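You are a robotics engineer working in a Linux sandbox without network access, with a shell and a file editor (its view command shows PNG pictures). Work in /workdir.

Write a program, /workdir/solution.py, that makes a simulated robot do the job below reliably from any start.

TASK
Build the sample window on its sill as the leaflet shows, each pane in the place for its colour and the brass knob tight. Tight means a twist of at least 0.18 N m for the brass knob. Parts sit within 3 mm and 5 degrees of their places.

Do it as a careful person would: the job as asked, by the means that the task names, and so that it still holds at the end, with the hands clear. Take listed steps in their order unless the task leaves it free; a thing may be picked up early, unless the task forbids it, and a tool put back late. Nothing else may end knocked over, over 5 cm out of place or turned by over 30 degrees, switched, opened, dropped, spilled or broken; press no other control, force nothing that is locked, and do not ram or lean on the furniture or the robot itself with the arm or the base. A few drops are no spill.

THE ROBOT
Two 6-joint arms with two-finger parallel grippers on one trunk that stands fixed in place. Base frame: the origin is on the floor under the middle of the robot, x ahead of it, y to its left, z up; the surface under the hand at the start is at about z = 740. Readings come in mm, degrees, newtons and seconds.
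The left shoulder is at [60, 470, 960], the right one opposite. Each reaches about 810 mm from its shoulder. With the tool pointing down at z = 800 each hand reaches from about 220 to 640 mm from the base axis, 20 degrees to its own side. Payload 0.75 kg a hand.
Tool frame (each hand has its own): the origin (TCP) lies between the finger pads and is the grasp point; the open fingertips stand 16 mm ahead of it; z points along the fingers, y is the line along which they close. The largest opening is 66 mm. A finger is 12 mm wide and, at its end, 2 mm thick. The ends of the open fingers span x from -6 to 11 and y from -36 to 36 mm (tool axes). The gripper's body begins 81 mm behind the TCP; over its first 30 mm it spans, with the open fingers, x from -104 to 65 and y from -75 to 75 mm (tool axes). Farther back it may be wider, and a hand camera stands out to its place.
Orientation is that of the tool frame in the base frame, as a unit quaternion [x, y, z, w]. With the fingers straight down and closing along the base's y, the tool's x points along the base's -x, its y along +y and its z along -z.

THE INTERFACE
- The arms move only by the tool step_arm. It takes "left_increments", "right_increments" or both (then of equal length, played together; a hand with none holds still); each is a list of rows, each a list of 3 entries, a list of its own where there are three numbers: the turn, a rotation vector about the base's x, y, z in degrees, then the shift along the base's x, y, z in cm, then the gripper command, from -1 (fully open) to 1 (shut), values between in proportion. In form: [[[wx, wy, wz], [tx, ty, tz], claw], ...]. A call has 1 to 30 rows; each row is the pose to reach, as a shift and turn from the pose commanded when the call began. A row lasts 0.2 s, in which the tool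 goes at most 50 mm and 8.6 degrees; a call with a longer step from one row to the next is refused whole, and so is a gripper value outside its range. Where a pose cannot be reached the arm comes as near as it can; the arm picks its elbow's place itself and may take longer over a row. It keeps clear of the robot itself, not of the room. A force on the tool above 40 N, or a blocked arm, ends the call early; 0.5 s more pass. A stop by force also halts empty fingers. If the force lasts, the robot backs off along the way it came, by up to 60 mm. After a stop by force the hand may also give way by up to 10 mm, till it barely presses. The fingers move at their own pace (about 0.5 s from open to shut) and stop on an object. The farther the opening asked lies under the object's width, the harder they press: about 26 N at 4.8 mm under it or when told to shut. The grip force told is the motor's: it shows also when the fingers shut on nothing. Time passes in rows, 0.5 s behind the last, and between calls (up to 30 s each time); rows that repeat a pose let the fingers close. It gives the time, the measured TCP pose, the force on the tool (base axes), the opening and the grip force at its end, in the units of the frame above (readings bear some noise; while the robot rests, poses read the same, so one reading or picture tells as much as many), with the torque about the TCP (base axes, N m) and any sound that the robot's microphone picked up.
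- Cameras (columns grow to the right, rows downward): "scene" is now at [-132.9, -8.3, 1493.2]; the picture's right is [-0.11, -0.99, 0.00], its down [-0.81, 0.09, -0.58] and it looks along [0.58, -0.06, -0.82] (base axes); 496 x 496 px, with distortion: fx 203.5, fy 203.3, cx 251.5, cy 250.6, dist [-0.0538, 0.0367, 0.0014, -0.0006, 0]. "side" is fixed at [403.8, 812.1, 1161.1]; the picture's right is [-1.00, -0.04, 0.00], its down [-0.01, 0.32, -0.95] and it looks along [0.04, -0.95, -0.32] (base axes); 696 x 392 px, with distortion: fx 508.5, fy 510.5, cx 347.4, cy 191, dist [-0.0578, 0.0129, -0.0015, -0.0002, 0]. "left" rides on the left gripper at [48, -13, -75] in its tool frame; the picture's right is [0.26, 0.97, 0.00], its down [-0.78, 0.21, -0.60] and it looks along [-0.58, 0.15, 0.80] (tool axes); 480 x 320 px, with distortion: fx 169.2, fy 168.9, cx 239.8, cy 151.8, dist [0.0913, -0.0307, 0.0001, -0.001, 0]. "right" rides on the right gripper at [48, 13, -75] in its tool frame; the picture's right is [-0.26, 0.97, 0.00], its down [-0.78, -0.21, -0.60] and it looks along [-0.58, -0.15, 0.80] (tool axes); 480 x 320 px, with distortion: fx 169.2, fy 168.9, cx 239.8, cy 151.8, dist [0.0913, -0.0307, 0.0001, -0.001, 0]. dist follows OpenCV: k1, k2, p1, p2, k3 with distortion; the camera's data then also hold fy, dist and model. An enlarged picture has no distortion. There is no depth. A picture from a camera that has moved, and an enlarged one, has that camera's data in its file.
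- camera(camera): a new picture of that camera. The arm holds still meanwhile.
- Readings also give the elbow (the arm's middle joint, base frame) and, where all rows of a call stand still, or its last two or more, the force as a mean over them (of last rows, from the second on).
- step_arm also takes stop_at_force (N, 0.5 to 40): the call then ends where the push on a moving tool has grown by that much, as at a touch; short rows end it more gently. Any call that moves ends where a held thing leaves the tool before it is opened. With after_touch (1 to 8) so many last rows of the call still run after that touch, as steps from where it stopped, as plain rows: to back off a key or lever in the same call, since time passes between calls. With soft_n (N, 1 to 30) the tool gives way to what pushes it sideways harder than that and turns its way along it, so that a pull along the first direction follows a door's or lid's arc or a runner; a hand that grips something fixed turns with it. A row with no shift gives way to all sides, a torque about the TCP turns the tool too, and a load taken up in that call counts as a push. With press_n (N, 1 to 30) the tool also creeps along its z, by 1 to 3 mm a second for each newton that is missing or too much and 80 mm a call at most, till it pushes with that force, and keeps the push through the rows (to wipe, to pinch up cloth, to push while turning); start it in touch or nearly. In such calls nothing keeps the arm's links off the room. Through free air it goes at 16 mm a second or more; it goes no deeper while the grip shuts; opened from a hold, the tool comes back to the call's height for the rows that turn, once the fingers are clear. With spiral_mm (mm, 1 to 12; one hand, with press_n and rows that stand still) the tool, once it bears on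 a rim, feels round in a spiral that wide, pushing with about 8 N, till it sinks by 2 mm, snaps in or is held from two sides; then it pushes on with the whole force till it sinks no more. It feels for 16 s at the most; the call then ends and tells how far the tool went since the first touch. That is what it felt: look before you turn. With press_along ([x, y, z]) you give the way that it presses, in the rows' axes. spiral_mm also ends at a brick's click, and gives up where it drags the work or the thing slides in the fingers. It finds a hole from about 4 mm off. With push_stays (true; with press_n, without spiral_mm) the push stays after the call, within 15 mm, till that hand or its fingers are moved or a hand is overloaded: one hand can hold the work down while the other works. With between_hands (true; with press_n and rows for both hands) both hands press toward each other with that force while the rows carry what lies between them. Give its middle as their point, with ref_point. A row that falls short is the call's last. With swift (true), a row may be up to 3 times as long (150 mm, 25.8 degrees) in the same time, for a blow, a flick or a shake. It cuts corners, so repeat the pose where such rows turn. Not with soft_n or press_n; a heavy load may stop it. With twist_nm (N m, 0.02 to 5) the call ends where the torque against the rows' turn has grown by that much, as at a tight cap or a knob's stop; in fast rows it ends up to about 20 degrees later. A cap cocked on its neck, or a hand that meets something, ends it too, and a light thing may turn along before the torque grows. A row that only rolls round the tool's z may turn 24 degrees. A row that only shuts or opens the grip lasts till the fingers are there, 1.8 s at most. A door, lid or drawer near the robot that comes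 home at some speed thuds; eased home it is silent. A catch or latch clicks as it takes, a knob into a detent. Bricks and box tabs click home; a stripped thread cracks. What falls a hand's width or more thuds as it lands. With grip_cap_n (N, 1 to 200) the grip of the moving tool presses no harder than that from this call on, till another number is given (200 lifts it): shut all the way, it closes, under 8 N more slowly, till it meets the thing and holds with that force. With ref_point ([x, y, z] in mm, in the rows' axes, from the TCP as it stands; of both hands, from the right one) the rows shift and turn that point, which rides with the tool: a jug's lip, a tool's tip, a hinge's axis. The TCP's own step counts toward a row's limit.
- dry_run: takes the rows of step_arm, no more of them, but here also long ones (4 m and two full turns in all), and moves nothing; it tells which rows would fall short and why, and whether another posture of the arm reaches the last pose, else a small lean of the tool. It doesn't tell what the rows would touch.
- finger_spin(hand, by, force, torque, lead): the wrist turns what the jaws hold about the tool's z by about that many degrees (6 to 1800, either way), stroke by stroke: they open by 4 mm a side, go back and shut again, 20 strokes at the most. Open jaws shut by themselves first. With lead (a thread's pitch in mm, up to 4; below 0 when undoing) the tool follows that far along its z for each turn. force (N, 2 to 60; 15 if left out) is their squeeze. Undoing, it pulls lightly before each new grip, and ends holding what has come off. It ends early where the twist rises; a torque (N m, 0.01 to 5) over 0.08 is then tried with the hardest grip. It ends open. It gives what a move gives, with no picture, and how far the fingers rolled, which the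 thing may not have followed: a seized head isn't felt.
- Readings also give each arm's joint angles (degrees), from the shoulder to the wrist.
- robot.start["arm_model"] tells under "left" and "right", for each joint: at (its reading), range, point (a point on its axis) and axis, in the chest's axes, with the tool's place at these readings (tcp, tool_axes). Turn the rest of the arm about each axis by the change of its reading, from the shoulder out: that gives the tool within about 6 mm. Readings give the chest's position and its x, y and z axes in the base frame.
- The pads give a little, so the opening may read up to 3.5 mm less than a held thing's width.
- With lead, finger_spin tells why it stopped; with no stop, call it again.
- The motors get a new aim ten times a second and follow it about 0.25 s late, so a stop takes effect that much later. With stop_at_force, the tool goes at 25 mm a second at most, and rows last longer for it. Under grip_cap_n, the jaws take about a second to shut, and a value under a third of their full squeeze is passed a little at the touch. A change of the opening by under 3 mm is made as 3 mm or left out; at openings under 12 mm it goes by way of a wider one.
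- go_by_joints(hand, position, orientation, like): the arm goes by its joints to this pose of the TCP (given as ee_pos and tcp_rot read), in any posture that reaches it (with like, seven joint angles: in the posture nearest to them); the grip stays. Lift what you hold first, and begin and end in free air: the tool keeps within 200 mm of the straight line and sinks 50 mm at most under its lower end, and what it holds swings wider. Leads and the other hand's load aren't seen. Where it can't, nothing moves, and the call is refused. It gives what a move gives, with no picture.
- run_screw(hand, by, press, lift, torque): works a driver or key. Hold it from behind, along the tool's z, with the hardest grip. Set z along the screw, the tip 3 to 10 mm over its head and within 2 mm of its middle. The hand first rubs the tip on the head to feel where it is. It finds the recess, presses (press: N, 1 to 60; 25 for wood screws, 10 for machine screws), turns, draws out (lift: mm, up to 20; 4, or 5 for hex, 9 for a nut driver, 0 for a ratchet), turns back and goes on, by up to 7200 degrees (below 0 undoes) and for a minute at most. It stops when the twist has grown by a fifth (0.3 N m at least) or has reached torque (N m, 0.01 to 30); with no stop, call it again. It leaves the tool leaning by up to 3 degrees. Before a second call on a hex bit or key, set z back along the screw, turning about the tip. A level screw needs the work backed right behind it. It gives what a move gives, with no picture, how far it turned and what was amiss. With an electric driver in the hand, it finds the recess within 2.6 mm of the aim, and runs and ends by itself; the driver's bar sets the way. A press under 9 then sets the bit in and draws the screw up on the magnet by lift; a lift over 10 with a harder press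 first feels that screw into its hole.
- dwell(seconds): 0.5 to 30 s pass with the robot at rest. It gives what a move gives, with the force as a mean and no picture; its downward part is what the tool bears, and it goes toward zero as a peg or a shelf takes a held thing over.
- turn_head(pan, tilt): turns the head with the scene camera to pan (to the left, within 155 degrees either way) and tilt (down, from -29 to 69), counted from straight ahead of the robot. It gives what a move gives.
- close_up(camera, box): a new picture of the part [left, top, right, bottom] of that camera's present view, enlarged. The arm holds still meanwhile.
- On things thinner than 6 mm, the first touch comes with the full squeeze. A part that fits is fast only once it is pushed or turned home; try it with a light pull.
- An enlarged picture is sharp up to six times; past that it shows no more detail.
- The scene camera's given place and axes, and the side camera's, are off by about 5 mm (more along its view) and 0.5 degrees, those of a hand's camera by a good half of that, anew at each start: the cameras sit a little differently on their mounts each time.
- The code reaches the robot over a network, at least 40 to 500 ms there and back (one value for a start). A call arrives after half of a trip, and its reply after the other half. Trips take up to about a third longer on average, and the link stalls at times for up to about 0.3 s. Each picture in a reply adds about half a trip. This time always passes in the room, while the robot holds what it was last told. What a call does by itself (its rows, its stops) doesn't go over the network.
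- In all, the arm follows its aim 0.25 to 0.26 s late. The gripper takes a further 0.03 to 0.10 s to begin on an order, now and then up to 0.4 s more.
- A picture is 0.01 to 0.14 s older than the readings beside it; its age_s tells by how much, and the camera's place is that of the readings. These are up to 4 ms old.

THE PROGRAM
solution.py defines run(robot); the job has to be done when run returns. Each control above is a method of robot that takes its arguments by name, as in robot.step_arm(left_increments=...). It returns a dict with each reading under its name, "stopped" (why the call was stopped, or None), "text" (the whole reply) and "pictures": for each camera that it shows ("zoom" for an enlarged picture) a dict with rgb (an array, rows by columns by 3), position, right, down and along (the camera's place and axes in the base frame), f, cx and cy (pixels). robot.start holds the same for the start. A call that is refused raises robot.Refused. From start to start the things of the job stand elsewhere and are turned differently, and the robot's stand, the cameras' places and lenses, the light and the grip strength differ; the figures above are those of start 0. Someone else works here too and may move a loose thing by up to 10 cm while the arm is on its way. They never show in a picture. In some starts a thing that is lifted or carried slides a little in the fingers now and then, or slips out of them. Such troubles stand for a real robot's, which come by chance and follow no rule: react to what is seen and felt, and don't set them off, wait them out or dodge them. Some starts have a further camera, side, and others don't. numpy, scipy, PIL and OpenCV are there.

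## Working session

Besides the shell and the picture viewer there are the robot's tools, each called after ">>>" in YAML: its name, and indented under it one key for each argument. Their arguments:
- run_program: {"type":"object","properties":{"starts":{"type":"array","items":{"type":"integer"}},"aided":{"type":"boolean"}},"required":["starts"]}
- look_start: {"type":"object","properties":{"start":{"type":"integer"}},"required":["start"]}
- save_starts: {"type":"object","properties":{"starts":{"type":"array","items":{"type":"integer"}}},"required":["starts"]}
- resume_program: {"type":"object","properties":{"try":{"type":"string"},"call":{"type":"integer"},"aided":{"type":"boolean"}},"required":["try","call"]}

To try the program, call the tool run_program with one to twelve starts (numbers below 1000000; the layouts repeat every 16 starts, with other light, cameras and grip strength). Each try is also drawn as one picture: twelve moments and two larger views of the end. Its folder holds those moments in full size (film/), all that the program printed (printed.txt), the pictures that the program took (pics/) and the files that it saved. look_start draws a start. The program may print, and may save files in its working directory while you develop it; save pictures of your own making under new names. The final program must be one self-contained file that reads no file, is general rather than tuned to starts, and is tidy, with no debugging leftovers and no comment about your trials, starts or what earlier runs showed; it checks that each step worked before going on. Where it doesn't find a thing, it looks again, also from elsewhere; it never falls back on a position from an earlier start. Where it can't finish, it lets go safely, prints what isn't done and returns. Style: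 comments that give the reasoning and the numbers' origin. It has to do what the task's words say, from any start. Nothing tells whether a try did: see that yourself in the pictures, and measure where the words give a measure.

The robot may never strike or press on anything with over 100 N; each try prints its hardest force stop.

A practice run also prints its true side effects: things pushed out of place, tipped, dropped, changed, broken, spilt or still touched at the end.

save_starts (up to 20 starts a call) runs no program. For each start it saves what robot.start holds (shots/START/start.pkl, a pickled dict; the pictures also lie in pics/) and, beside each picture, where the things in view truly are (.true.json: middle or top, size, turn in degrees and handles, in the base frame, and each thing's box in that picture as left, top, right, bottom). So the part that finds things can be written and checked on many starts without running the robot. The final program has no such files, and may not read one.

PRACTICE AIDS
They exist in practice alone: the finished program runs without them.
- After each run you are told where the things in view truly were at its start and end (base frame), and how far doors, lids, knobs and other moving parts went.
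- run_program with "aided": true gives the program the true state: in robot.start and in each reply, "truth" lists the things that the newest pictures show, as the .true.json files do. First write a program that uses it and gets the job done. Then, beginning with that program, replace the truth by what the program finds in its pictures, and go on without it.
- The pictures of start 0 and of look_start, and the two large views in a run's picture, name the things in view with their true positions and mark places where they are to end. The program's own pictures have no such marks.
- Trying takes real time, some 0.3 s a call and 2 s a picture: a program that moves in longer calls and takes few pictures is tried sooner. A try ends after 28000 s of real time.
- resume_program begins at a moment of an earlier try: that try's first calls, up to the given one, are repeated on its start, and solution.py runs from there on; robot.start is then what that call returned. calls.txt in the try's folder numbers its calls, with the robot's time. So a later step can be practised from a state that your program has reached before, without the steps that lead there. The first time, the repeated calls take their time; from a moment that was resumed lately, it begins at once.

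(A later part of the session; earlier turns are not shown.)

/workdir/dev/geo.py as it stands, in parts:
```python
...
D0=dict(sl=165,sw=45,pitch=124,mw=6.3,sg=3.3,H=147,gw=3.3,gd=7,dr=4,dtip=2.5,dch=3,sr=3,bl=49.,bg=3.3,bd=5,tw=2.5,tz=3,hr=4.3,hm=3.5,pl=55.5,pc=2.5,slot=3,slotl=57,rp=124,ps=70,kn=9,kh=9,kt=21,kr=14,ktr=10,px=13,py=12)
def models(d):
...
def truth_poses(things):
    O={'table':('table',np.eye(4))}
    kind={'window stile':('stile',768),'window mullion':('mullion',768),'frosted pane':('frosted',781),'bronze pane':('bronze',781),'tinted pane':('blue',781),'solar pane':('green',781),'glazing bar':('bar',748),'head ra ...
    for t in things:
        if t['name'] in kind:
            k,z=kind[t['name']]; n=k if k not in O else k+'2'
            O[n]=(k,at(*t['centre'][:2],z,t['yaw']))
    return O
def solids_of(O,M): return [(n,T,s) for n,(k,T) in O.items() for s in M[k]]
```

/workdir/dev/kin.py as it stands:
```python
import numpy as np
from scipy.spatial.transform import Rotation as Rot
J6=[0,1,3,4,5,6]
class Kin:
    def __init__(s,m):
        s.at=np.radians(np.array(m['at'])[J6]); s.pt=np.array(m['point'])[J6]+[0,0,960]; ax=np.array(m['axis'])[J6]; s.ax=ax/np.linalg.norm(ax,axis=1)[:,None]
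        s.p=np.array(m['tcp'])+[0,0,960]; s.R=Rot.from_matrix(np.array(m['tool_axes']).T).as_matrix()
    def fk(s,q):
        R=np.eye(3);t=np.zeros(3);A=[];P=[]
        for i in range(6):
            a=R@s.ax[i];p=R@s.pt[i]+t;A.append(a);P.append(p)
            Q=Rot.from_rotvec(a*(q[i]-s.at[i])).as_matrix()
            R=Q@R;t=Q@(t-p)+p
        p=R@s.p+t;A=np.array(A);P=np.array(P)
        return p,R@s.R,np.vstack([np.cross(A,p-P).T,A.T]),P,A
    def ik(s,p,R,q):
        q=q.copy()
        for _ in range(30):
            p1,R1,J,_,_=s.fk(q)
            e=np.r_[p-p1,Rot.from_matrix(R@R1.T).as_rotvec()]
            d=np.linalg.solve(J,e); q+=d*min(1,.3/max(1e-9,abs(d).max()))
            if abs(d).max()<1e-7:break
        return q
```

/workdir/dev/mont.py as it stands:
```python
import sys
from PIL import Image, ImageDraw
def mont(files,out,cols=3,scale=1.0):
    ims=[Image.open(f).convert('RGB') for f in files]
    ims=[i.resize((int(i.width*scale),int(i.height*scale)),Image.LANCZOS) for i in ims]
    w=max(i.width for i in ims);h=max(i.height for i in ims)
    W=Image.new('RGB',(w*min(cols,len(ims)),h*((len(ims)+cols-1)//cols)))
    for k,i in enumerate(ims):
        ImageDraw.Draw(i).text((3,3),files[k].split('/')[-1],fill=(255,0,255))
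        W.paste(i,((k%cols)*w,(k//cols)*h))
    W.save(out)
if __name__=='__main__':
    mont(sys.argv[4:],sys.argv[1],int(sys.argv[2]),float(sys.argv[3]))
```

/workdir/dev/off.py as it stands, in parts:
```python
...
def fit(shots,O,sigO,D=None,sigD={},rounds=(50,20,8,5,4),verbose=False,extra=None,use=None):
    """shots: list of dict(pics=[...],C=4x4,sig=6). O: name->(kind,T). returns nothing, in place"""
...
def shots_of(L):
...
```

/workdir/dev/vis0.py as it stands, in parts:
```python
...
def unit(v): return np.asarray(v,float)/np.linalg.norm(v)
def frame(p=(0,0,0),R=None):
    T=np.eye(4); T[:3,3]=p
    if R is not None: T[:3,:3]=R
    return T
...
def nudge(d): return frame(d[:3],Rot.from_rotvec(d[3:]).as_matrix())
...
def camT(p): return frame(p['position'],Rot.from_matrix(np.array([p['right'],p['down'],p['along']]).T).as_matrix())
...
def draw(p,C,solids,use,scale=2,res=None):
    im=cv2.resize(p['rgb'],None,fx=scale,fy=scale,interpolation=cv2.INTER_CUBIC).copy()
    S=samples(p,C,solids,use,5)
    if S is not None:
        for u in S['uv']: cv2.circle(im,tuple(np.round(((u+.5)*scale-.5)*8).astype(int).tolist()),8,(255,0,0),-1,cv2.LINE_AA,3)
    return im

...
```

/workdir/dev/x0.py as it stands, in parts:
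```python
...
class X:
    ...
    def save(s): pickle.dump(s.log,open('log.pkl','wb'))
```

View /workdir/runs/004_start0/film.png

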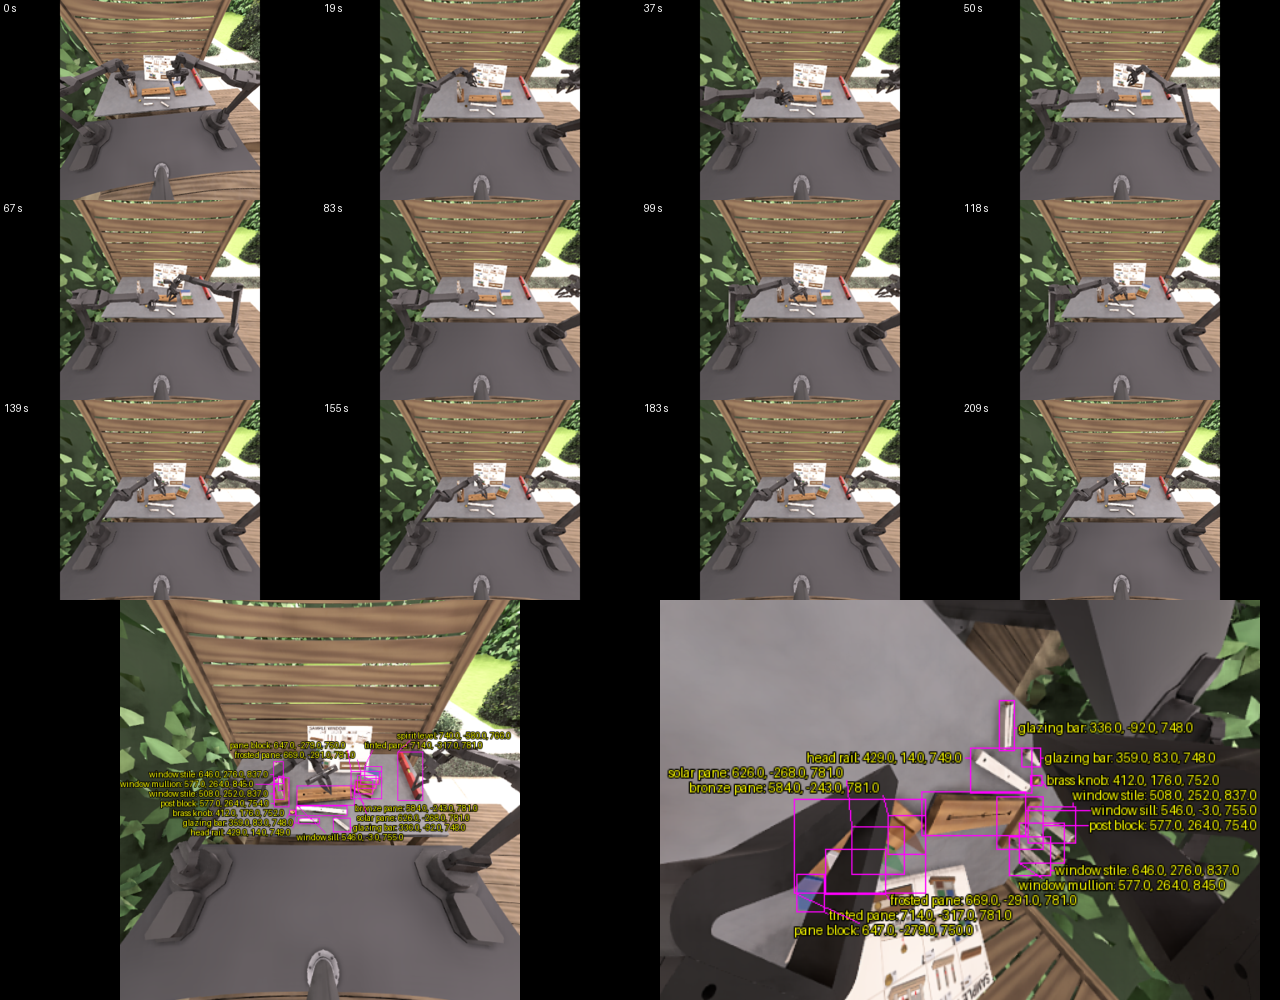

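```bash
cd /workdir; cat > /tmp/t.py <<'EOF'
import sys; sys.path.insert(0,'/workdir/dev')
from off import *
from kin import *
import json,time
O=truth_poses(json.load(open('shots/0/pics/000_scene.true.json'))['things'])
L=pickle.load(open('runs/003_start0/log.pkl','rb'))
S3=shots_of(L)
S4=shots_of(pickle.load(open('runs/004_start0/log.pkl','rb')))
print([(s['cam'],len(s['pics'])) for s in S3])
sigO={n:np.r_[.4,.4,.01,1e-4,1e-4,.006] for n in O if n!='table'}
sigO['sill']=np.r_[.01,.01,.01,1e-4,1e-4,1e-4]
shots=S3[:4]+S3[9:12]+S4[:29]
for s in shots:
    fit([s],O,{},rounds=(60,25,10,5)); 
print([s['in'] for s in shots])
D=fit(shots,O,sigO,sigD={k:1.5 for k in D0},rounds=(8,6,5,4,4),verbose=True)
print([s['in'] for s in shots])
pickle.dump((shots,O,D),open('/tmp/fit1.pkl','wb'))
so=solids_of(O,models(D)); ims=[]
for i,(a,b) in enumerate(((0,0),(0,2),(1,1),(2,1),(3,1),(4,0),(5,0),(6,0),(10,1))):
    p=shots[a]['pics'][b]; Image.fromarray(draw(p,shots[a]['C'],so,set(O),1)).save(f'/tmp/o{i}.png'); ims.append(f'/tmp/o{i}.png')
from mont import mont; mont(ims,'/tmp/a.png',3,1.2)
EOF
time python3 /tmp/t.py
```

```text
[('scene', 5), ('left', 2), ('left', 2), ('left', 2), ('left', 2), ('left', 2), ('left', 2), ('left', 2), ('left', 2), ('right', 2), ('right', 2), ('right', 2), ('right', 1), ('right', 1)]
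[(np.float64(0.75), np.int64(3190)), (np.float64(0.79), np.int64(565)), (np.float64(0.84), np.int64(525)), (np.float64(0.66), np.int64(920)), (np.float64(0.61), np.int64(521)), (np.float64(0.58), np.int64(616)), (np.float64(0.67), np.int64(587)), (np.float64(0.76), np.int64(3297)), (np.float64(0.79), np.int64(945)), (np.float64(0.7), np.int64(851)), (np.float64(0.8), np.int64(400)), (np.float64(0.76), np.int64(162)), (np.float64(0.8), np.int64(448)), (np.float64(0.82), np.int64(110)), (np.float64(0.8), np.int64(297)), (np.float64(0.71), np.int64(713)), (np.float64(0.61), np.int64(174)), (np.float64(0.6), np.int64(162)), (np.float64(0.69), np.int64(1010)), (np.float64(0.66), np.int64(902)), (np.float64(0.41), np.int64(1008)), (np.float64(0.62), np.int64(1072)), (np.float64(0.76), np.int64(658)), (np.float64(0.78), np.int64(887)), (np.float64(0.7), np.int64(886)), (np.float64(0.81), np.int64(649)), (np.float64(0.74), np.int64(503)), (np.float64(0.82), np.int64(661)), (np.float64(0.71), np.int64(681)), (np.float64(0.76), np.int64(905)), (np.float64(0.68), np.int64(459)), (np.float64(0.69), np.int64(448)), (np.float64(0.75), np.int64(1095)), (np.float64(0.65), np.int64(829)), (np.float64(0.45), np.int64(968)), (np.float64(0.56), np.int64(1184))]
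{'sl': (165.16, 0.06), 'sw': (44.92, 0.03), 'pitch': (122.35, 0.08), 'mw': (8.09, 0.04), 'sg': (3.18, 0.03), 'H': (147.03, 0.08), 'gw': (3.17, 0.05), 'gd': (6.95, 0.08), 'dr': (3.95, 0.04), 'dtip': (2.22, 0.05), 'dch': (2.28, 0.27), 'sr': (2.72, 0.04), 'bl': (48.3, 0.04), 'bg': (2.94, 0.3), 'bd': (3.07, 0.22), 'tw': (1.67, 0.07), 'tz': (4.58, 0.11), 'hr': (4.45, 0.06), 'hm': (3.61, 0.09), 'pl': (55.33, 0.05), 'pc': (2.49, 0.09), 'slot': (3.02, 0.12), 'slotl': (57.9, 0.11), 'rp': (124.21, 0.1), 'ps': (70.0, 1.5), 'kn': (10.02, 0.12), 'kh': (7.24, 0.28), 'kt': (21.65, 0.14), 'kr': (13.33, 0.05), 'ktr': (10.79, 0.33), 'px': (12.97, 0.02), 'py': (11.94, 0.03)}
[(np.float64(0.78), np.int64(2983)), (np.float64(0.8), np.int64(568)), (np.float64(0.86), np.int64(519)), (np.float64(0.7), np.int64(915)), (np.float64(0.63), np.int64(531)), (np.float64(0.59), np.int64(625)), (np.float64(0.62), np.int64(642)), (np.float64(0.79), np.int64(3089)), (np.float64(0.81), np.int64(936)), (np.float64(0.7), np.int64(854)), (np.float64(0.79), np.int64(403)), (np.float64(0.74), np.int64(166)), (np.float64(0.8), np.int64(449)), (np.float64(0.82), np.int64(114)), (np.float64(0.81), np.int64(297)), (np.float64(0.72), np.int64(713)), (np.float64(0.61), np.int64(177)), (np.float64(0.6), np.int64(162)), (np.float64(0.72), np.int64(1010)), (np.float64(0.68), np.int64(873)), (np.float64(0.4), np.int64(983)), (np.float64(0.63), np.int64(1031)), (np.float64(0.77), np.int64(645)), (np.float64(0.79), np.int64(889)), (np.float64(0.71), np.int64(887)), (np.float64(0.82), np.int64(638)), (np.float64(0.74), np.int64(503)), (np.float64(0.82), np.int64(655)), (np.float64(0.72), np.int64(655)), (np.float64(0.78), np.int64(857)), (np.float64(0.68), np.int64(457)), (np.float64(0.69), np.int64(446)), (np.float64(0.74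), np.int64(1097)), (np.float64(0.67), np.int64(798)), (np.float64(0.46), np.int64(964)), (np.float64(0.57), np.int64(1175))]
real	0m36.064s
user	0m44.018s
sys	0m1.075s
```

View /tmp/a.png

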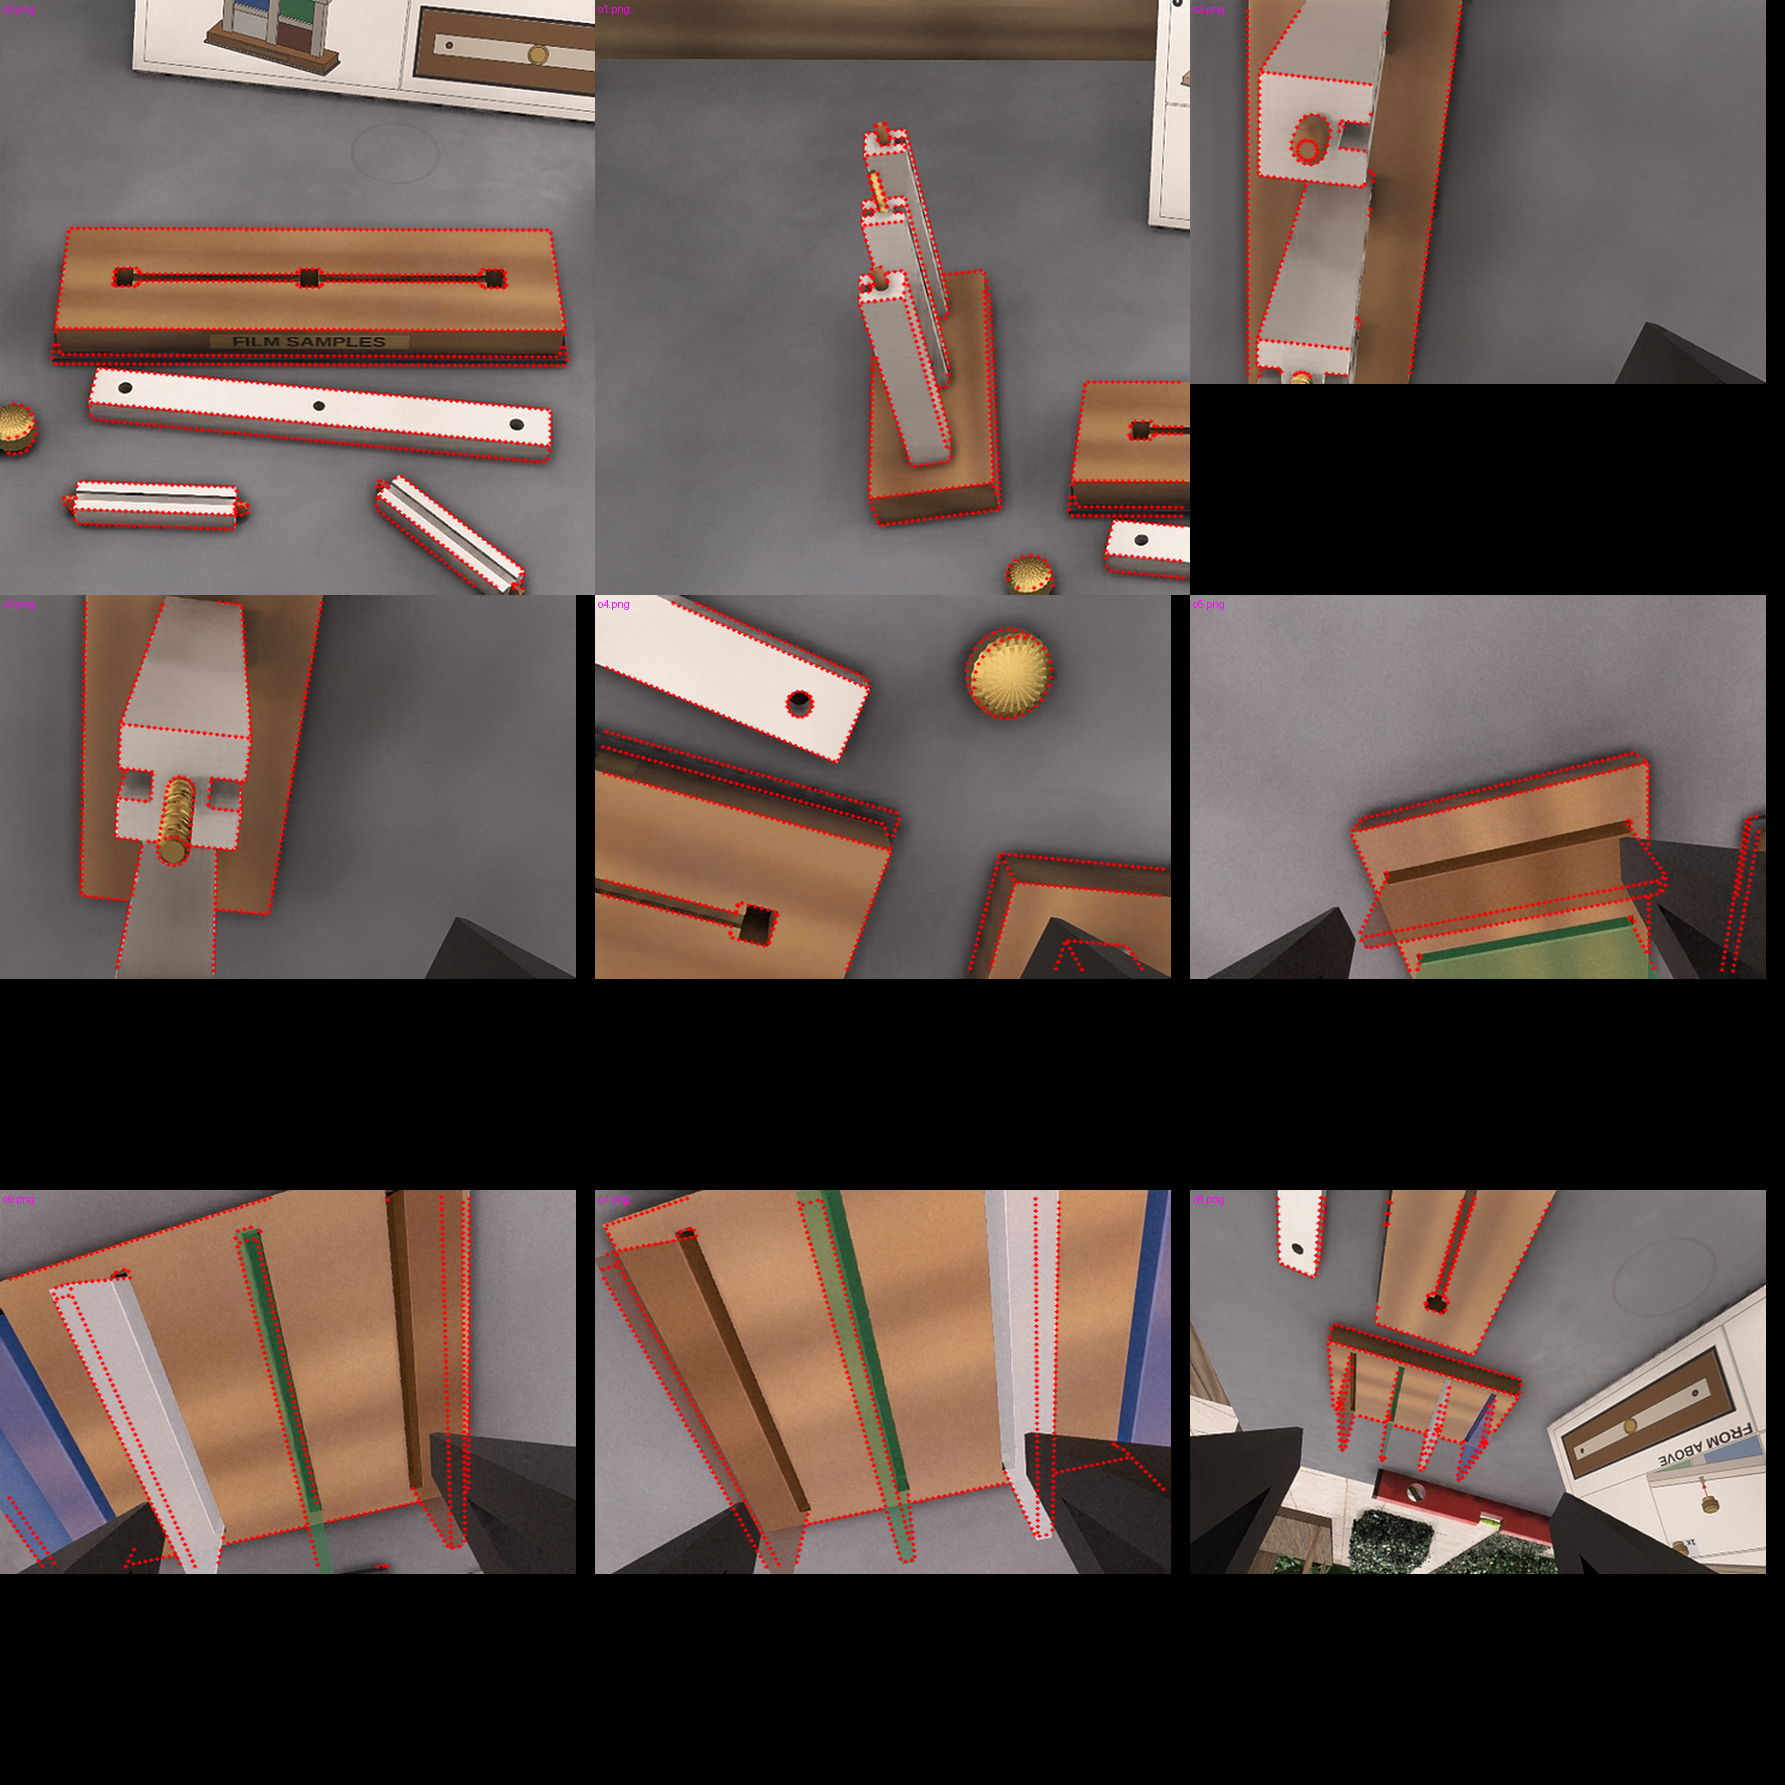

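```bash
cd /workdir; cat > /tmp/t.py <<'EOF'
import sys; sys.path.insert(0,'/workdir/dev')
from off import *
from kin import *
shots,O,D=pickle.load(open('/tmp/fit1.pkl','rb'))
st=pickle.load(open('shots/0/start.pkl','rb'))
U=np.r_[1,1,1,[180/np.pi]*3]
for s in shots:
    if s['cam']=='scene': print('scene',gap(s['C0'],s['C'])*U,s['sd']*U)
for h in ('left','right'):
    K=Kin(st['arm_model'][h]); rows=[]
    for s in shots:
        if s['cam']!=h or s['in'][0]<.5: continue
        r=s['st']; T=frame(r[h+'_ee_pos'],Rot.from_quat(r[h+'_tcp_rot']).as_matrix())
        q=K.ik(T[:3,3],T[:3,:3],np.radians(np.array(r[h+'_joint angles'])[J6]))
        Mn=inv(T)@s['C0']; Tt=s['C']@inv(Mn)
        dq=K.ik(Tt[:3,3],Tt[:3,:3],q)-q
        print(h[0],np.round(np.degrees(q)),'dq',np.degrees(dq),'dp',np.round(Tt[:3,3]-T[:3,3],1),'sd',np.round(s['sd']*U,2)[[0,2,3]], np.round(Mn[:3,3],1))
EOF
python3 /tmp/t.py
```

```text
scene [-0.68  2.6  -0.67 -0.37 -0.21 -0.2 ] [0.58 0.69 0.23 0.04 0.03 0.01]
scene [-0.56  2.58 -0.68 -0.37 -0.23 -0.21] [0.58 0.68 0.23 0.04 0.03 0.01]
l [24. 25. 60.  0. 95. 24.] dq [-0.15 -1.29  1.04  1.27 -0.93  0.75] dp [-2.7 -2.2  5.4] sd [0.18 0.29 0.05] [ 48.5 -13.2 -75. ]
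l [ 22.  45.  31.   0. 104.  22.] dq [-0.21 -2.85  4.36  1.24 -2.74  0.64] dp [-3.3 -1.2  4.9] sd [0.14 0.2  0.04] [ 48.4 -13.3 -74.9]
l [46. 36. 51. -0. 95. 46.] dq [ 0.12 -1.43  1.24  1.3  -1.18  1.05] dp [-4.4 -3.5  6.5] sd [0.73 0.32 0.15] [ 48.8 -13.1 -74.5]
l [ 31.  13.  65.   0. 102.  31.] dq [-0.2  -0.94  0.1   1.4  -0.36  0.72] dp [-2.9 -2.1  6.5] sd [0.31 0.64 0.1 ] [ 48.4 -13.1 -74.8]
l [42. 23. 63.  4. 75. -8.] dq [-0.02 -1.99  2.01  1.05 -1.5   0.93] dp [-5.2  0.3  7.8] sd [0.62 0.26 0.08] [ 48.  -12.8 -74.4]
l [ 31.  42.  46.  36.  73. -63.] dq [-0.6  -3.14  5.13  1.74 -3.14 -1.24] dp [-1.4  5.2  6.9] sd [0.89 0.58 0.12] [ 47.6 -12.7 -74.4]
l [ 32.  45.  49.  58.  61. -77.] dq [-0.43 -3.19  4.88  1.89 -2.42 -1.19] dp [-0.9  7.1  8.7] sd [1.3  1.07 0.19] [ 48.2 -12.8 -74.6]
l [ 31.  45.  46.  36.  73. -64.] dq [-0.54 -2.97  4.73  1.63 -2.95 -1.03] dp [-1.   4.5  7.5] sd [0.77 0.53 0.11] [ 47.6 -12.9 -74.6]
l [ 33.  55.  16.  27.  93. -52.] dq [-1.02 -8.76 13.46  2.02 -8.7  -4.03] dp [ 3.4  3.8 25.7] sd [2.49 1.49 0.36] [ 48.4 -11.5 -72.4]
l [ 33.  55.  16.  27.  93. -52.] dq [-0.61 -7.46 11.9   1.35 -7.18 -2.89] dp [ 0.9  2.4 18.6] sd [1.13 0.7  0.15] [ 44.9 -11.6 -77.4]
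l [ 33.  52.  29.  10.  96. -55.] dq [-0.28 -4.62  7.54  0.98 -4.68 -0.01] dp [-3.5  1.4  7.4] sd [0.66 0.29 0.06] [ 47.9 -12.9 -74.8]
l [ 43.  25.  93.  18.   8. -19.] dq [ 0.28 -1.79  1.68 -5.34 -1.14  7.64] dp [-3.7  4.1  8.8] sd [1.46 1.   0.22] [ 47.8 -13.  -74.4]
l [43. 25. 93.  4.  7. -4.] dq [ 0.19 -1.6   1.74 -4.26 -1.28  6.54] dp [-3.8  3.4  7.5] sd [1.66 1.07 0.25] [ 48.2 -12.8 -74.8]
l [ 41.  11. 103.  29.  34. -11.] dq [ 0.01 -1.76  1.34  0.63 -1.09  1.47] dp [-2.3  2.5  8.4] sd [0.33 0.2  0.08] [ 48.2 -13.1 -74.5]
l [ 41.  28.  76.  40.  78. -61.] dq [-0.54 -1.69  1.88  1.33 -1.56  0.03] dp [0.9 1.9 7.1] sd [0.55 0.48 0.06] [ 47.9 -12.8 -74.5]
l [ 55.  -0. 116.   9.  31.  52.] dq [ 0.42 -1.64  0.62  0.35 -0.39  2.09] dp [-4.4 -0.1  9.2] sd [0.42 0.22 0.08] [ 48.4 -13.  -74.6]
l [ 72.  21.  84. -35.  86. 175.] dq [ 0.41 -0.42 -0.71  1.84 -0.17  0.73] dp [-7.  -5.7  2.8] sd [0.53 0.34 0.06] [ 48.2 -12.9 -74.7]
r [ 25.  19. 102.   1.  60.  24.] dq [ 0.73  1.23 -1.55 -2.05  1.83 -1.44] dp [ 1.6 -0.4 -1.8] sd [0.47 0.26 0.12] [ 48.5  12.3 -74.9]
r [ 21.  33.  78.   1.  71. -70.] dq [ 0.84  0.65 -0.84 -2.32  0.87 -1.54] dp [ 0.6 -0.3 -1.4] sd [0.27 0.16 0.1 ] [ 48.7  12.8 -74.8]
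r [ 21.  33.  79.  -1.  69. 112.] dq [ 0.66 -0.14  0.52 -1.86 -0.46 -1.74] dp [-0.6 -0.7 -1.1] sd [0.27 0.18 0.12] [ 47.7  12.3 -74.9]
r [ 31.  13.  65.   0. 102.  31.] dq [ 0.49  0.72 -0.81 -1.82  0.66 -1.96] dp [ 2.5 -1.5 -1.1] sd [0.45 0.72 0.11] [ 48.5  12.2 -74.8]
r [42. 23. 63.  4. 76. -8.] dq [ 0.35  0.79 -0.77 -1.6   0.51 -2.12] dp [ 2.7 -0.5 -3.3] sd [0.76 0.31 0.08] [ 48.6  12.5 -75.1]
r [ 31.  43.  45.  36.  74. -63.] dq [ 0.46  1.73 -2.43 -1.52  1.34 -1.59] dp [ 0.8  2.1 -7.3] sd [0.57 0.4  0.11] [ 48.5  12.8 -74.9]
r [ 32.  45.  50.  58.  61. -77.] dq [ 0.57  2.03 -3.43 -2.37  1.63 -0.45] dp [-0.9  5.  -6.9] sd [1.13 0.87 0.2 ] [ 48.4  13.2 -74.9]
r [ 31.  45.  46.  36.  73. -65.] dq [ 0.64  1.77 -2.73 -1.83  1.42 -1.25] dp [ 0.2  3.2 -6.7] sd [0.5  0.37 0.09] [ 48.5  13.1 -75.2]
r [ 33.  53.  19.  27.  91. -52.] dq [ 0.7   1.21 -1.58 -1.97  1.14 -1.47] dp [ 0.3  2.  -6.9] sd [0.62 0.39 0.1 ] [ 48.8  13.  -74.5]
r [ 33.  52.  30.  11.  95. -55.] dq [ 0.32  2.44 -4.01 -1.4   2.33 -1.79] dp [ 2.2 -0.6 -4.6] sd [0.46 0.27 0.06] [ 48.5  13.  -74.8]
r [ 43.  25.  93.  20.   8. -21.] dq [ 0.34  0.93 -1.14 -0.47  0.84 -3.46] dp [-0.6  5.4 -3.7] sd [0.94 0.49 0.11] [ 48.2  12.8 -75.3]
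r [ 43.  25.  93.  10.   7. -10.] dq [ 0.17  0.97 -1.18  2.4   0.97 -6.2 ] dp [-0.1  4.8 -4. ] sd [0.96 0.52 0.11] [ 48.4  12.3 -75.2]
r [ 41.  11. 103.  29.  34. -12.] dq [ 0.37  0.82 -0.63 -1.31  0.52 -2.44] dp [-0.6  1.8 -4.9] sd [0.45 0.17 0.06] [ 48.4  12.7 -75. ]
r [ 41.  28.  77.  41.  77. -62.] dq [ 0.38  1.1  -1.39 -1.55  1.29 -1.76] dp [-0.2 -0.4 -5.1] sd [0.43 0.35 0.06] [ 48.6  12.9 -74.9]
r [ 55.  -0. 116.   9.  30.  52.] dq [ 0.24  0.77 -0.5  -1.34  0.35 -2.5 ] dp [ 1.1  1.  -3.6] sd [0.41 0.19 0.08] [ 48.1  12.5 -75.2]
```

```bash
cd /workdir; cat > /tmp/t.py <<'EOF'
import sys; sys.path.insert(0,'/workdir/dev')
from off import *
from kin import *
from scipy.optimize import least_squares
shots,O,D=pickle.load(open('/tmp/fit1.pkl','rb'))
U=np.r_[1,1,1,[180/np.pi]*3]
MN={}
for h in ('left','right'):
    Ms=[]
    for s in range(16):
        st=pickle.load(open(f'shots/{s}/start.pkl','rb')); m=st['arm_model'][h]
        T=frame(st[h+'_ee_pos'],Rot.from_matrix(np.array(m['tool_axes']).T).as_matrix())
        Ms.append(inv(T)@camT(st['pictures'][h]))
    g=np.array([gap(Ms[0],M) for M in Ms]); MN[h]=Ms[0]@nudge(g.mean(0)); print(h,g.std(0)*U); 
    with np.printoptions(precision=4): print(MN[h][:3], Rot.from_matrix(MN[h][:3,:3]).as_rotvec(degrees=True))
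st=pickle.load(open('shots/0/start.pkl','rb'))
for h in ('left','right'):
    K=Kin(st['arm_model'][h]); dat=[]
    for s in shots:
        if s['cam']!=h or s['in'][0]<.5 or s['sd'][0]>1.2: continue
        r=s['st']; T=s['C0']@inv(MN[h])
        q=K.ik(T[:3,3],T[:3,:3],np.radians(np.array(r[h+'_joint angles'])[J6]))
        p,R,J,P,A=K.fk(q)
        # gravity torque: masses at elbow, wrist, hand
        tau=np.zeros(6)
        for pt,m,n in ((P[2],.8,2),(P[4],.6,3),(P[4]+.5*(p-P[4]),.8,6)):
            tau[:n]+=m*9.81e-3*np.array([np.cross(pt-P[i],[0,0,-1])@A[i] for i in range(n)])
        dat.append((q,s['C'],s['sd'],tau,np.array(r[h+'_contact_force']),np.array(r[h+'_moment']),J))
    def res(x,mode,show=False):
        out=[]
        for q,C,sd,tau,F,Mo,J in dat:
            dq=np.radians(x[:6])
            if mode>=1: dq=dq+np.radians(x[12:18])*tau
            if mode>=2: dq=dq+np.radians(x[18:24])*np.sign(tau)*(abs(tau)>.02)
            p,R=K.fk(q+dq)[:2]; T=frame(p,R); Cm=T@MN[h]@nudge(x[6:12]/U)
            e=gap(Cm,C); out.append(e/np.hypot(sd,np.array([.3,.3,.3,.05,.05,.05])/U))
            if show: print(np.round(np.degrees(q)),np.round(e*U,2))
        return np.r_[np.concatenate(out),x[:6]/2,x[6:9]/3,x[9:12]/.4,x[12:24]/1]
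    for mode in (0,1,2):
        r=least_squares(res,np.zeros(24),args=(mode,)); print(h,mode,'rms',np.sqrt(np.mean(r.fun**2)),r.x.reshape(4,6))
        if mode==1: res(r.x,mode,True)
EOF
python3 /tmp/t.py
```

```text
left [0.3  0.24 0.21 0.05 0.06 0.05]
[[  0.2557  -0.7757  -0.577   48.3001]
 [  0.9668   0.2052   0.1525 -12.8388]
 [  0.0002  -0.5968   0.8024 -74.8324]] [-31.1565 -24.0002  72.4496]
right [0.45 0.29 0.31 0.05 0.06 0.05]
[[ -0.2564  -0.7756  -0.5769  48.2799]
 [  0.9666  -0.2056  -0.1531  12.6324]
 [  0.0001  -0.5969   0.8023 -74.8888]] [-25.6783 -33.39   100.8111]
left 0 rms 2.500501108204827 [[-0.3  -0.93  0.66  1.42 -1.26  0.55]
 [ 0.19 -1.64 -4.38  0.04  0.26  0.16]
 [ 0.    0.    0.    0.    0.    0.  ]
 [ 0.    0.    0.    0.    0.    0.  ]]
left 1 rms 2.4576912747588127 [[-0.31 -1.35  0.63  1.44 -1.23  0.53]
 [ 0.17 -1.69 -4.25  0.02  0.28  0.18]
 [-0.    0.05  0.01  0.02 -0.07 -0.  ]
 [ 0.    0.    0.    0.    0.    0.  ]]
[24. 25. 60.  0. 95. 24.] [ 0.38  0.42  2.2   0.14  0.04 -0.03]
[ 22.  45.  31.   0. 104.  22.] [ 1.98 -1.58  2.06  0.05  0.   -0.09]
[46. 36. 52. -0. 95. 46.] [-0.15 -0.81  0.57 -0.09 -0.08 -0.15]
[ 31.  13.  65.   0. 102.  31.] [-0.09  2.24  1.54  0.22  0.01 -0.06]
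[42. 23. 63.  4. 75. -8.] [-1.58 -0.01 -0.42  0.01 -0.03 -0.04]
[ 31.  43.  45.  36.  73. -63.] [-2.13 -2.4  -1.88 -0.07 -0.08  0.2 ]
[ 31.  45.  46.  36.  73. -64.] [-2.29 -1.72 -1.41 -0.02 -0.06  0.2 ]
[ 33.  56.  13.  27.  93. -51.] [-2.02  6.94 -3.8  -1.46  0.32  1.43]
[ 33.  52.  29.  10.  96. -55.] [-4.47 -1.63 -0.29 -0.04  0.23  0.09]
[ 41.  11. 103.  29.  34. -11.] [-1.18  0.53 -0.24  0.21 -0.04 -0.01]
[ 41.  28.  76.  40.  77. -61.] [-0.7  -0.51  0.77  0.   -0.15 -0.03]
[ 55.  -0. 116.   9.  31.  52.] [-0.98  0.19 -1.04  0.08  0.01  0.07]
[ 72.  21.  84. -35.  86. 175.] [ 3.8   2.78 -1.77 -0.07 -0.07 -0.1 ]
left 2 rms 2.4553409969963664 [[-0.31 -1.08  0.5   1.42 -1.23  0.52]
 [ 0.16 -1.7  -4.25  0.03  0.28  0.18]
 [ 0.    0.05  0.01  0.16 -0.04 -0.  ]
 [ 0.   -0.27  0.12 -0.06 -0.    0.  ]]
right 0 rms 1.7423092634359938 [[ 0.64  0.71 -0.77 -1.84  0.68 -1.71]
 [-1.57  0.71  0.66  0.    0.12  0.03]
 [ 0.    0.    0.    0.    0.    0.  ]
 [ 0.    0.    0.    0.    0.    0.  ]]
right 1 rms 1.6265012932902283 [[ 0.65  1.04 -1.12 -1.93  0.61 -1.72]
 [-1.59  0.8   0.14  0.15  0.11  0.03]
 [ 0.   -0.04  0.09 -0.8  -0.48  0.  ]
 [ 0.    0.    0.    0.    0.    0.  ]]
[ 25.  19. 102.   0.  60.  24.] [ 2.52  0.12 -0.52  0.49 -0.71 -0.29]
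[ 21.  33.  78.   1.  70. -70.] [ 2.15  0.49 -1.    0.22 -0.14 -0.22]
[ 21.  33.  79.  -1.  69. 111.] [-0.82  1.22 -0.62  0.3   0.3   0.26]
[ 31.  13.  65.   0. 102.  31.] [ 0.57  0.04 -0.63 -0.14  0.07 -0.03]
[42. 22. 63.  4. 76. -8.] [-0.49 -0.52  0.03 -0.13  0.07  0.05]
[ 31.  43.  45.  36.  74. -63.] [-1.62 -1.09  0.49 -0.13  0.09  0.05]
[ 32.  45.  50.  58.  60. -78.] [-1.91  0.42  1.36  0.2   0.06 -0.06]
[ 31.  45.  47.  36.  73. -65.] [-0.83  0.01  1.34  0.01 -0.03 -0.09]
[ 33.  53.  19.  27.  91. -52.] [ 0.24 -0.5   1.03  0.28 -0.13  0.1 ]
[ 33.  52.  30.  11.  95. -55.] [-1.81 -1.1   0.06 -0.25  0.24  0.18]
[ 43.  25.  93.  20.   8. -21.] [-0.51 -0.21  0.94  0.05  0.06 -0.09]
[ 43.  25.  93.  10.   7. -10.] [-1.31 -0.29  0.97  0.21  0.04  0.18]
[ 41.  11. 103.  29.  34. -12.] [-0.25 -0.57 -0.18 -0.08  0.01 -0.03]
[ 41.  27.  77.  41.  77. -62.] [-0.3   0.29 -1.49 -0.02  0.08  0.1 ]
[ 55.  -0. 116.   9.  31.  52.] [-0.15  0.64  0.83 -0.09 -0.17 -0.02]
right 2 rms 1.6001758182875412 [[ 0.64  0.8  -1.11 -1.97  0.63 -1.72]
 [-1.63  0.72  0.23  0.16  0.1   0.02]
 [ 0.   -0.03  0.16 -0.72 -0.19  0.  ]
 [-0.    0.2  -0.28 -0.08 -0.12  0.  ]]
```

```bash
cd /workdir; python3 - <<'EOF'
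s=open('/tmp/t.py').read()
s=s.replace("""            if mode>=2: dq=dq+np.radians(x[18:24])*np.sign(tau)*(abs(tau)>.02)
            p,R=K.fk(q+dq)[:2]; T=frame(p,R);""","""            p,R,_,P,A=K.fk(q+dq)
            if mode>=2: p=p+x[24]*unit(P[2]-P[1])+x[25]*unit(P[4]-P[2])
            B=frame(P[1]); T=B@nudge(x[18:24]/U)@inv(B)@frame(p,R);""").replace("x[12:24]/1]","x[12:18]/1,x[18:21]/5,x[21:24]/1,x[24:]/3]").replace("np.zeros(24)","np.zeros(30)").replace("reshape(4,6)","reshape(5,6)").replace("s['sd'][0]>1.2","s['sd'][0]>1.0").replace("if mode==1: res","if mode==2: res")
open('/tmp/t.py','w').write(s)
EOF
python3 /tmp/t.py | tail -n +9
```

```text
left 0 rms 0.6094838803130841 [[-0.32  0.23 -0.57  1.24 -1.09  0.48]
 [-1.08  1.86 -5.3   0.05  0.24  0.18]
 [ 0.   -0.   -0.   -0.    0.    0.  ]
 [-6.42  1.88 -0.93 -0.23  0.07  0.08]
 [ 0.    0.    0.    0.    0.    0.  ]]
left 1 rms 0.5782321207937386 [[-0.3   0.42  0.17  1.19 -1.11  0.51]
 [-1.06  1.77 -5.32  0.04  0.23  0.17]
 [ 0.   -0.02 -0.19  0.08 -0.03  0.  ]
 [-6.47  2.04 -0.62 -0.25  0.11  0.08]
 [ 0.    0.    0.    0.    0.    0.  ]]
left 2 rms 0.56742815404523 [[-0.3   0.56  0.    1.2  -1.11  0.52]
 [-0.96  1.88 -5.41  0.05  0.23  0.16]
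 [ 0.   -0.03 -0.16  0.07 -0.09  0.  ]
 [-6.14  1.78 -0.82 -0.24  0.1   0.07]
 [ 0.26 -0.76  0.    0.    0.    0.  ]]
[24. 25. 60.  0. 95. 24.] [-0.33  0.01  0.25  0.03  0.02  0.02]
[ 22.  45.  31.   0. 104.  22.] [-0.01 -0.21  0.27  0.    0.01  0.02]
[46. 36. 52. -0. 95. 46.] [ 0.05 -0.18 -0.2  -0.09 -0.01 -0.05]
[ 31.  13.  65.   0. 102.  31.] [ 0.34  0.99 -0.26  0.05 -0.09 -0.02]
[42. 23. 63.  4. 75. -8.] [-0.   -0.06 -0.19  0.03 -0.02  0.01]
[ 31.  43.  45.  36.  73. -63.] [ 0.33 -1.09  0.18 -0.01 -0.03  0.1 ]
[ 31.  45.  46.  36.  73. -64.] [ 0.2  -0.25  0.53  0.04  0.    0.09]
[ 33.  52.  29.  10.  96. -55.] [-0.94  0.41 -0.58  0.03  0.2   0.09]
[ 41.  11. 103.  29.  34. -11.] [-0.07  0.13  0.13  0.06  0.06  0.  ]
[ 41.  28.  76.  40.  77. -61.] [ 0.17 -0.12  0.27 -0.05 -0.02 -0.05]
[ 55.  -0. 116.   9.  31.  52.] [ 0.56  0.27 -0.14 -0.02 -0.02 -0.02]
[ 72.  21.  84. -35.  86. 175.] [-0.09 -0.07 -0.14 -0.08 -0.02 -0.  ]
right 0 rms 1.5310645688628912 [[ 0.38 -0.57 -0.07 -1.77  0.56 -1.91]
 [-1.06 -0.16  1.   -0.05  0.18  0.06]
 [-0.   -0.   -0.   -0.   -0.   -0.  ]
 [ 1.67  2.19  0.35 -0.53  0.62  0.1 ]
 [ 0.    0.    0.    0.    0.    0.  ]]
right 1 rms 1.473389108968348 [[ 0.36 -0.32 -0.46 -1.87  0.57 -1.92]
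 [-1.14  0.25  0.43  0.08  0.16  0.04]
 [ 0.   -0.01  0.08 -0.7  -0.29 -0.  ]
 [ 1.25  2.37 -0.4  -0.44  0.52  0.09]
 [ 0.    0.    0.    0.    0.    0.  ]]
right 2 rms 1.4072545799208538 [[ 0.38  0.16 -0.04 -1.9   0.55 -1.89]
 [-1.17  0.31  0.3   0.11  0.19  0.07]
 [-0.   -0.04 -0.06 -0.8  -0.23 -0.01]
 [ 2.87  3.27 -0.95 -0.39  0.42  0.09]
 [ 0.2  -2.67  0.    0.    0.    0.  ]]
[ 25.  19. 102.   0.  60.  24.] [ 2.05  0.78  0.45  0.52 -0.62 -0.24]
[ 21.  33.  78.   1.  70. -70.] [ 1.15  0.04 -0.33  0.09 -0.16 -0.25]
[ 21.  33.  79.  -1.  69. 111.] [-0.76  1.29  0.12  0.51  0.2   0.18]
[ 31.  13.  65.   0. 102.  31.] [-0.19  1.54 -1.45 -0.09  0.07 -0.01]
[42. 22. 63.  4. 76. -8.] [ 0.09  0.07 -0.45 -0.16  0.02  0.02]
[ 31.  43.  45.  36.  74. -63.] [-1.41 -1.06  0.24 -0.14  0.1   0.1 ]
[ 31.  45.  47.  36.  73. -65.] [-0.6  -0.15  1.16  0.   -0.01 -0.04]
[ 33.  53.  19.  27.  91. -52.] [ 0.96  0.03  0.31  0.24 -0.15  0.1 ]
[ 33.  52.  30.  11.  95. -55.] [-1.29 -0.95 -0.26 -0.26  0.2   0.15]
[ 43.  25.  93.  20.   8. -21.] [ 0.1  -0.86  0.6  -0.05  0.08 -0.03]
[ 43.  25.  93.  10.   7. -10.] [-0.64 -0.93  0.61  0.1   0.07  0.25]
[ 41.  11. 103.  29.  34. -12.] [-0.16 -0.8  -0.13 -0.08  0.03 -0.03]
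[ 41.  27.  77.  41.  77. -62.] [-0.15  0.24 -1.08  0.09  0.08  0.05]
[ 55.  -0. 116.   9.  31.  52.] [ 0.13 -0.46  0.08 -0.11 -0.1  -0.06]
```

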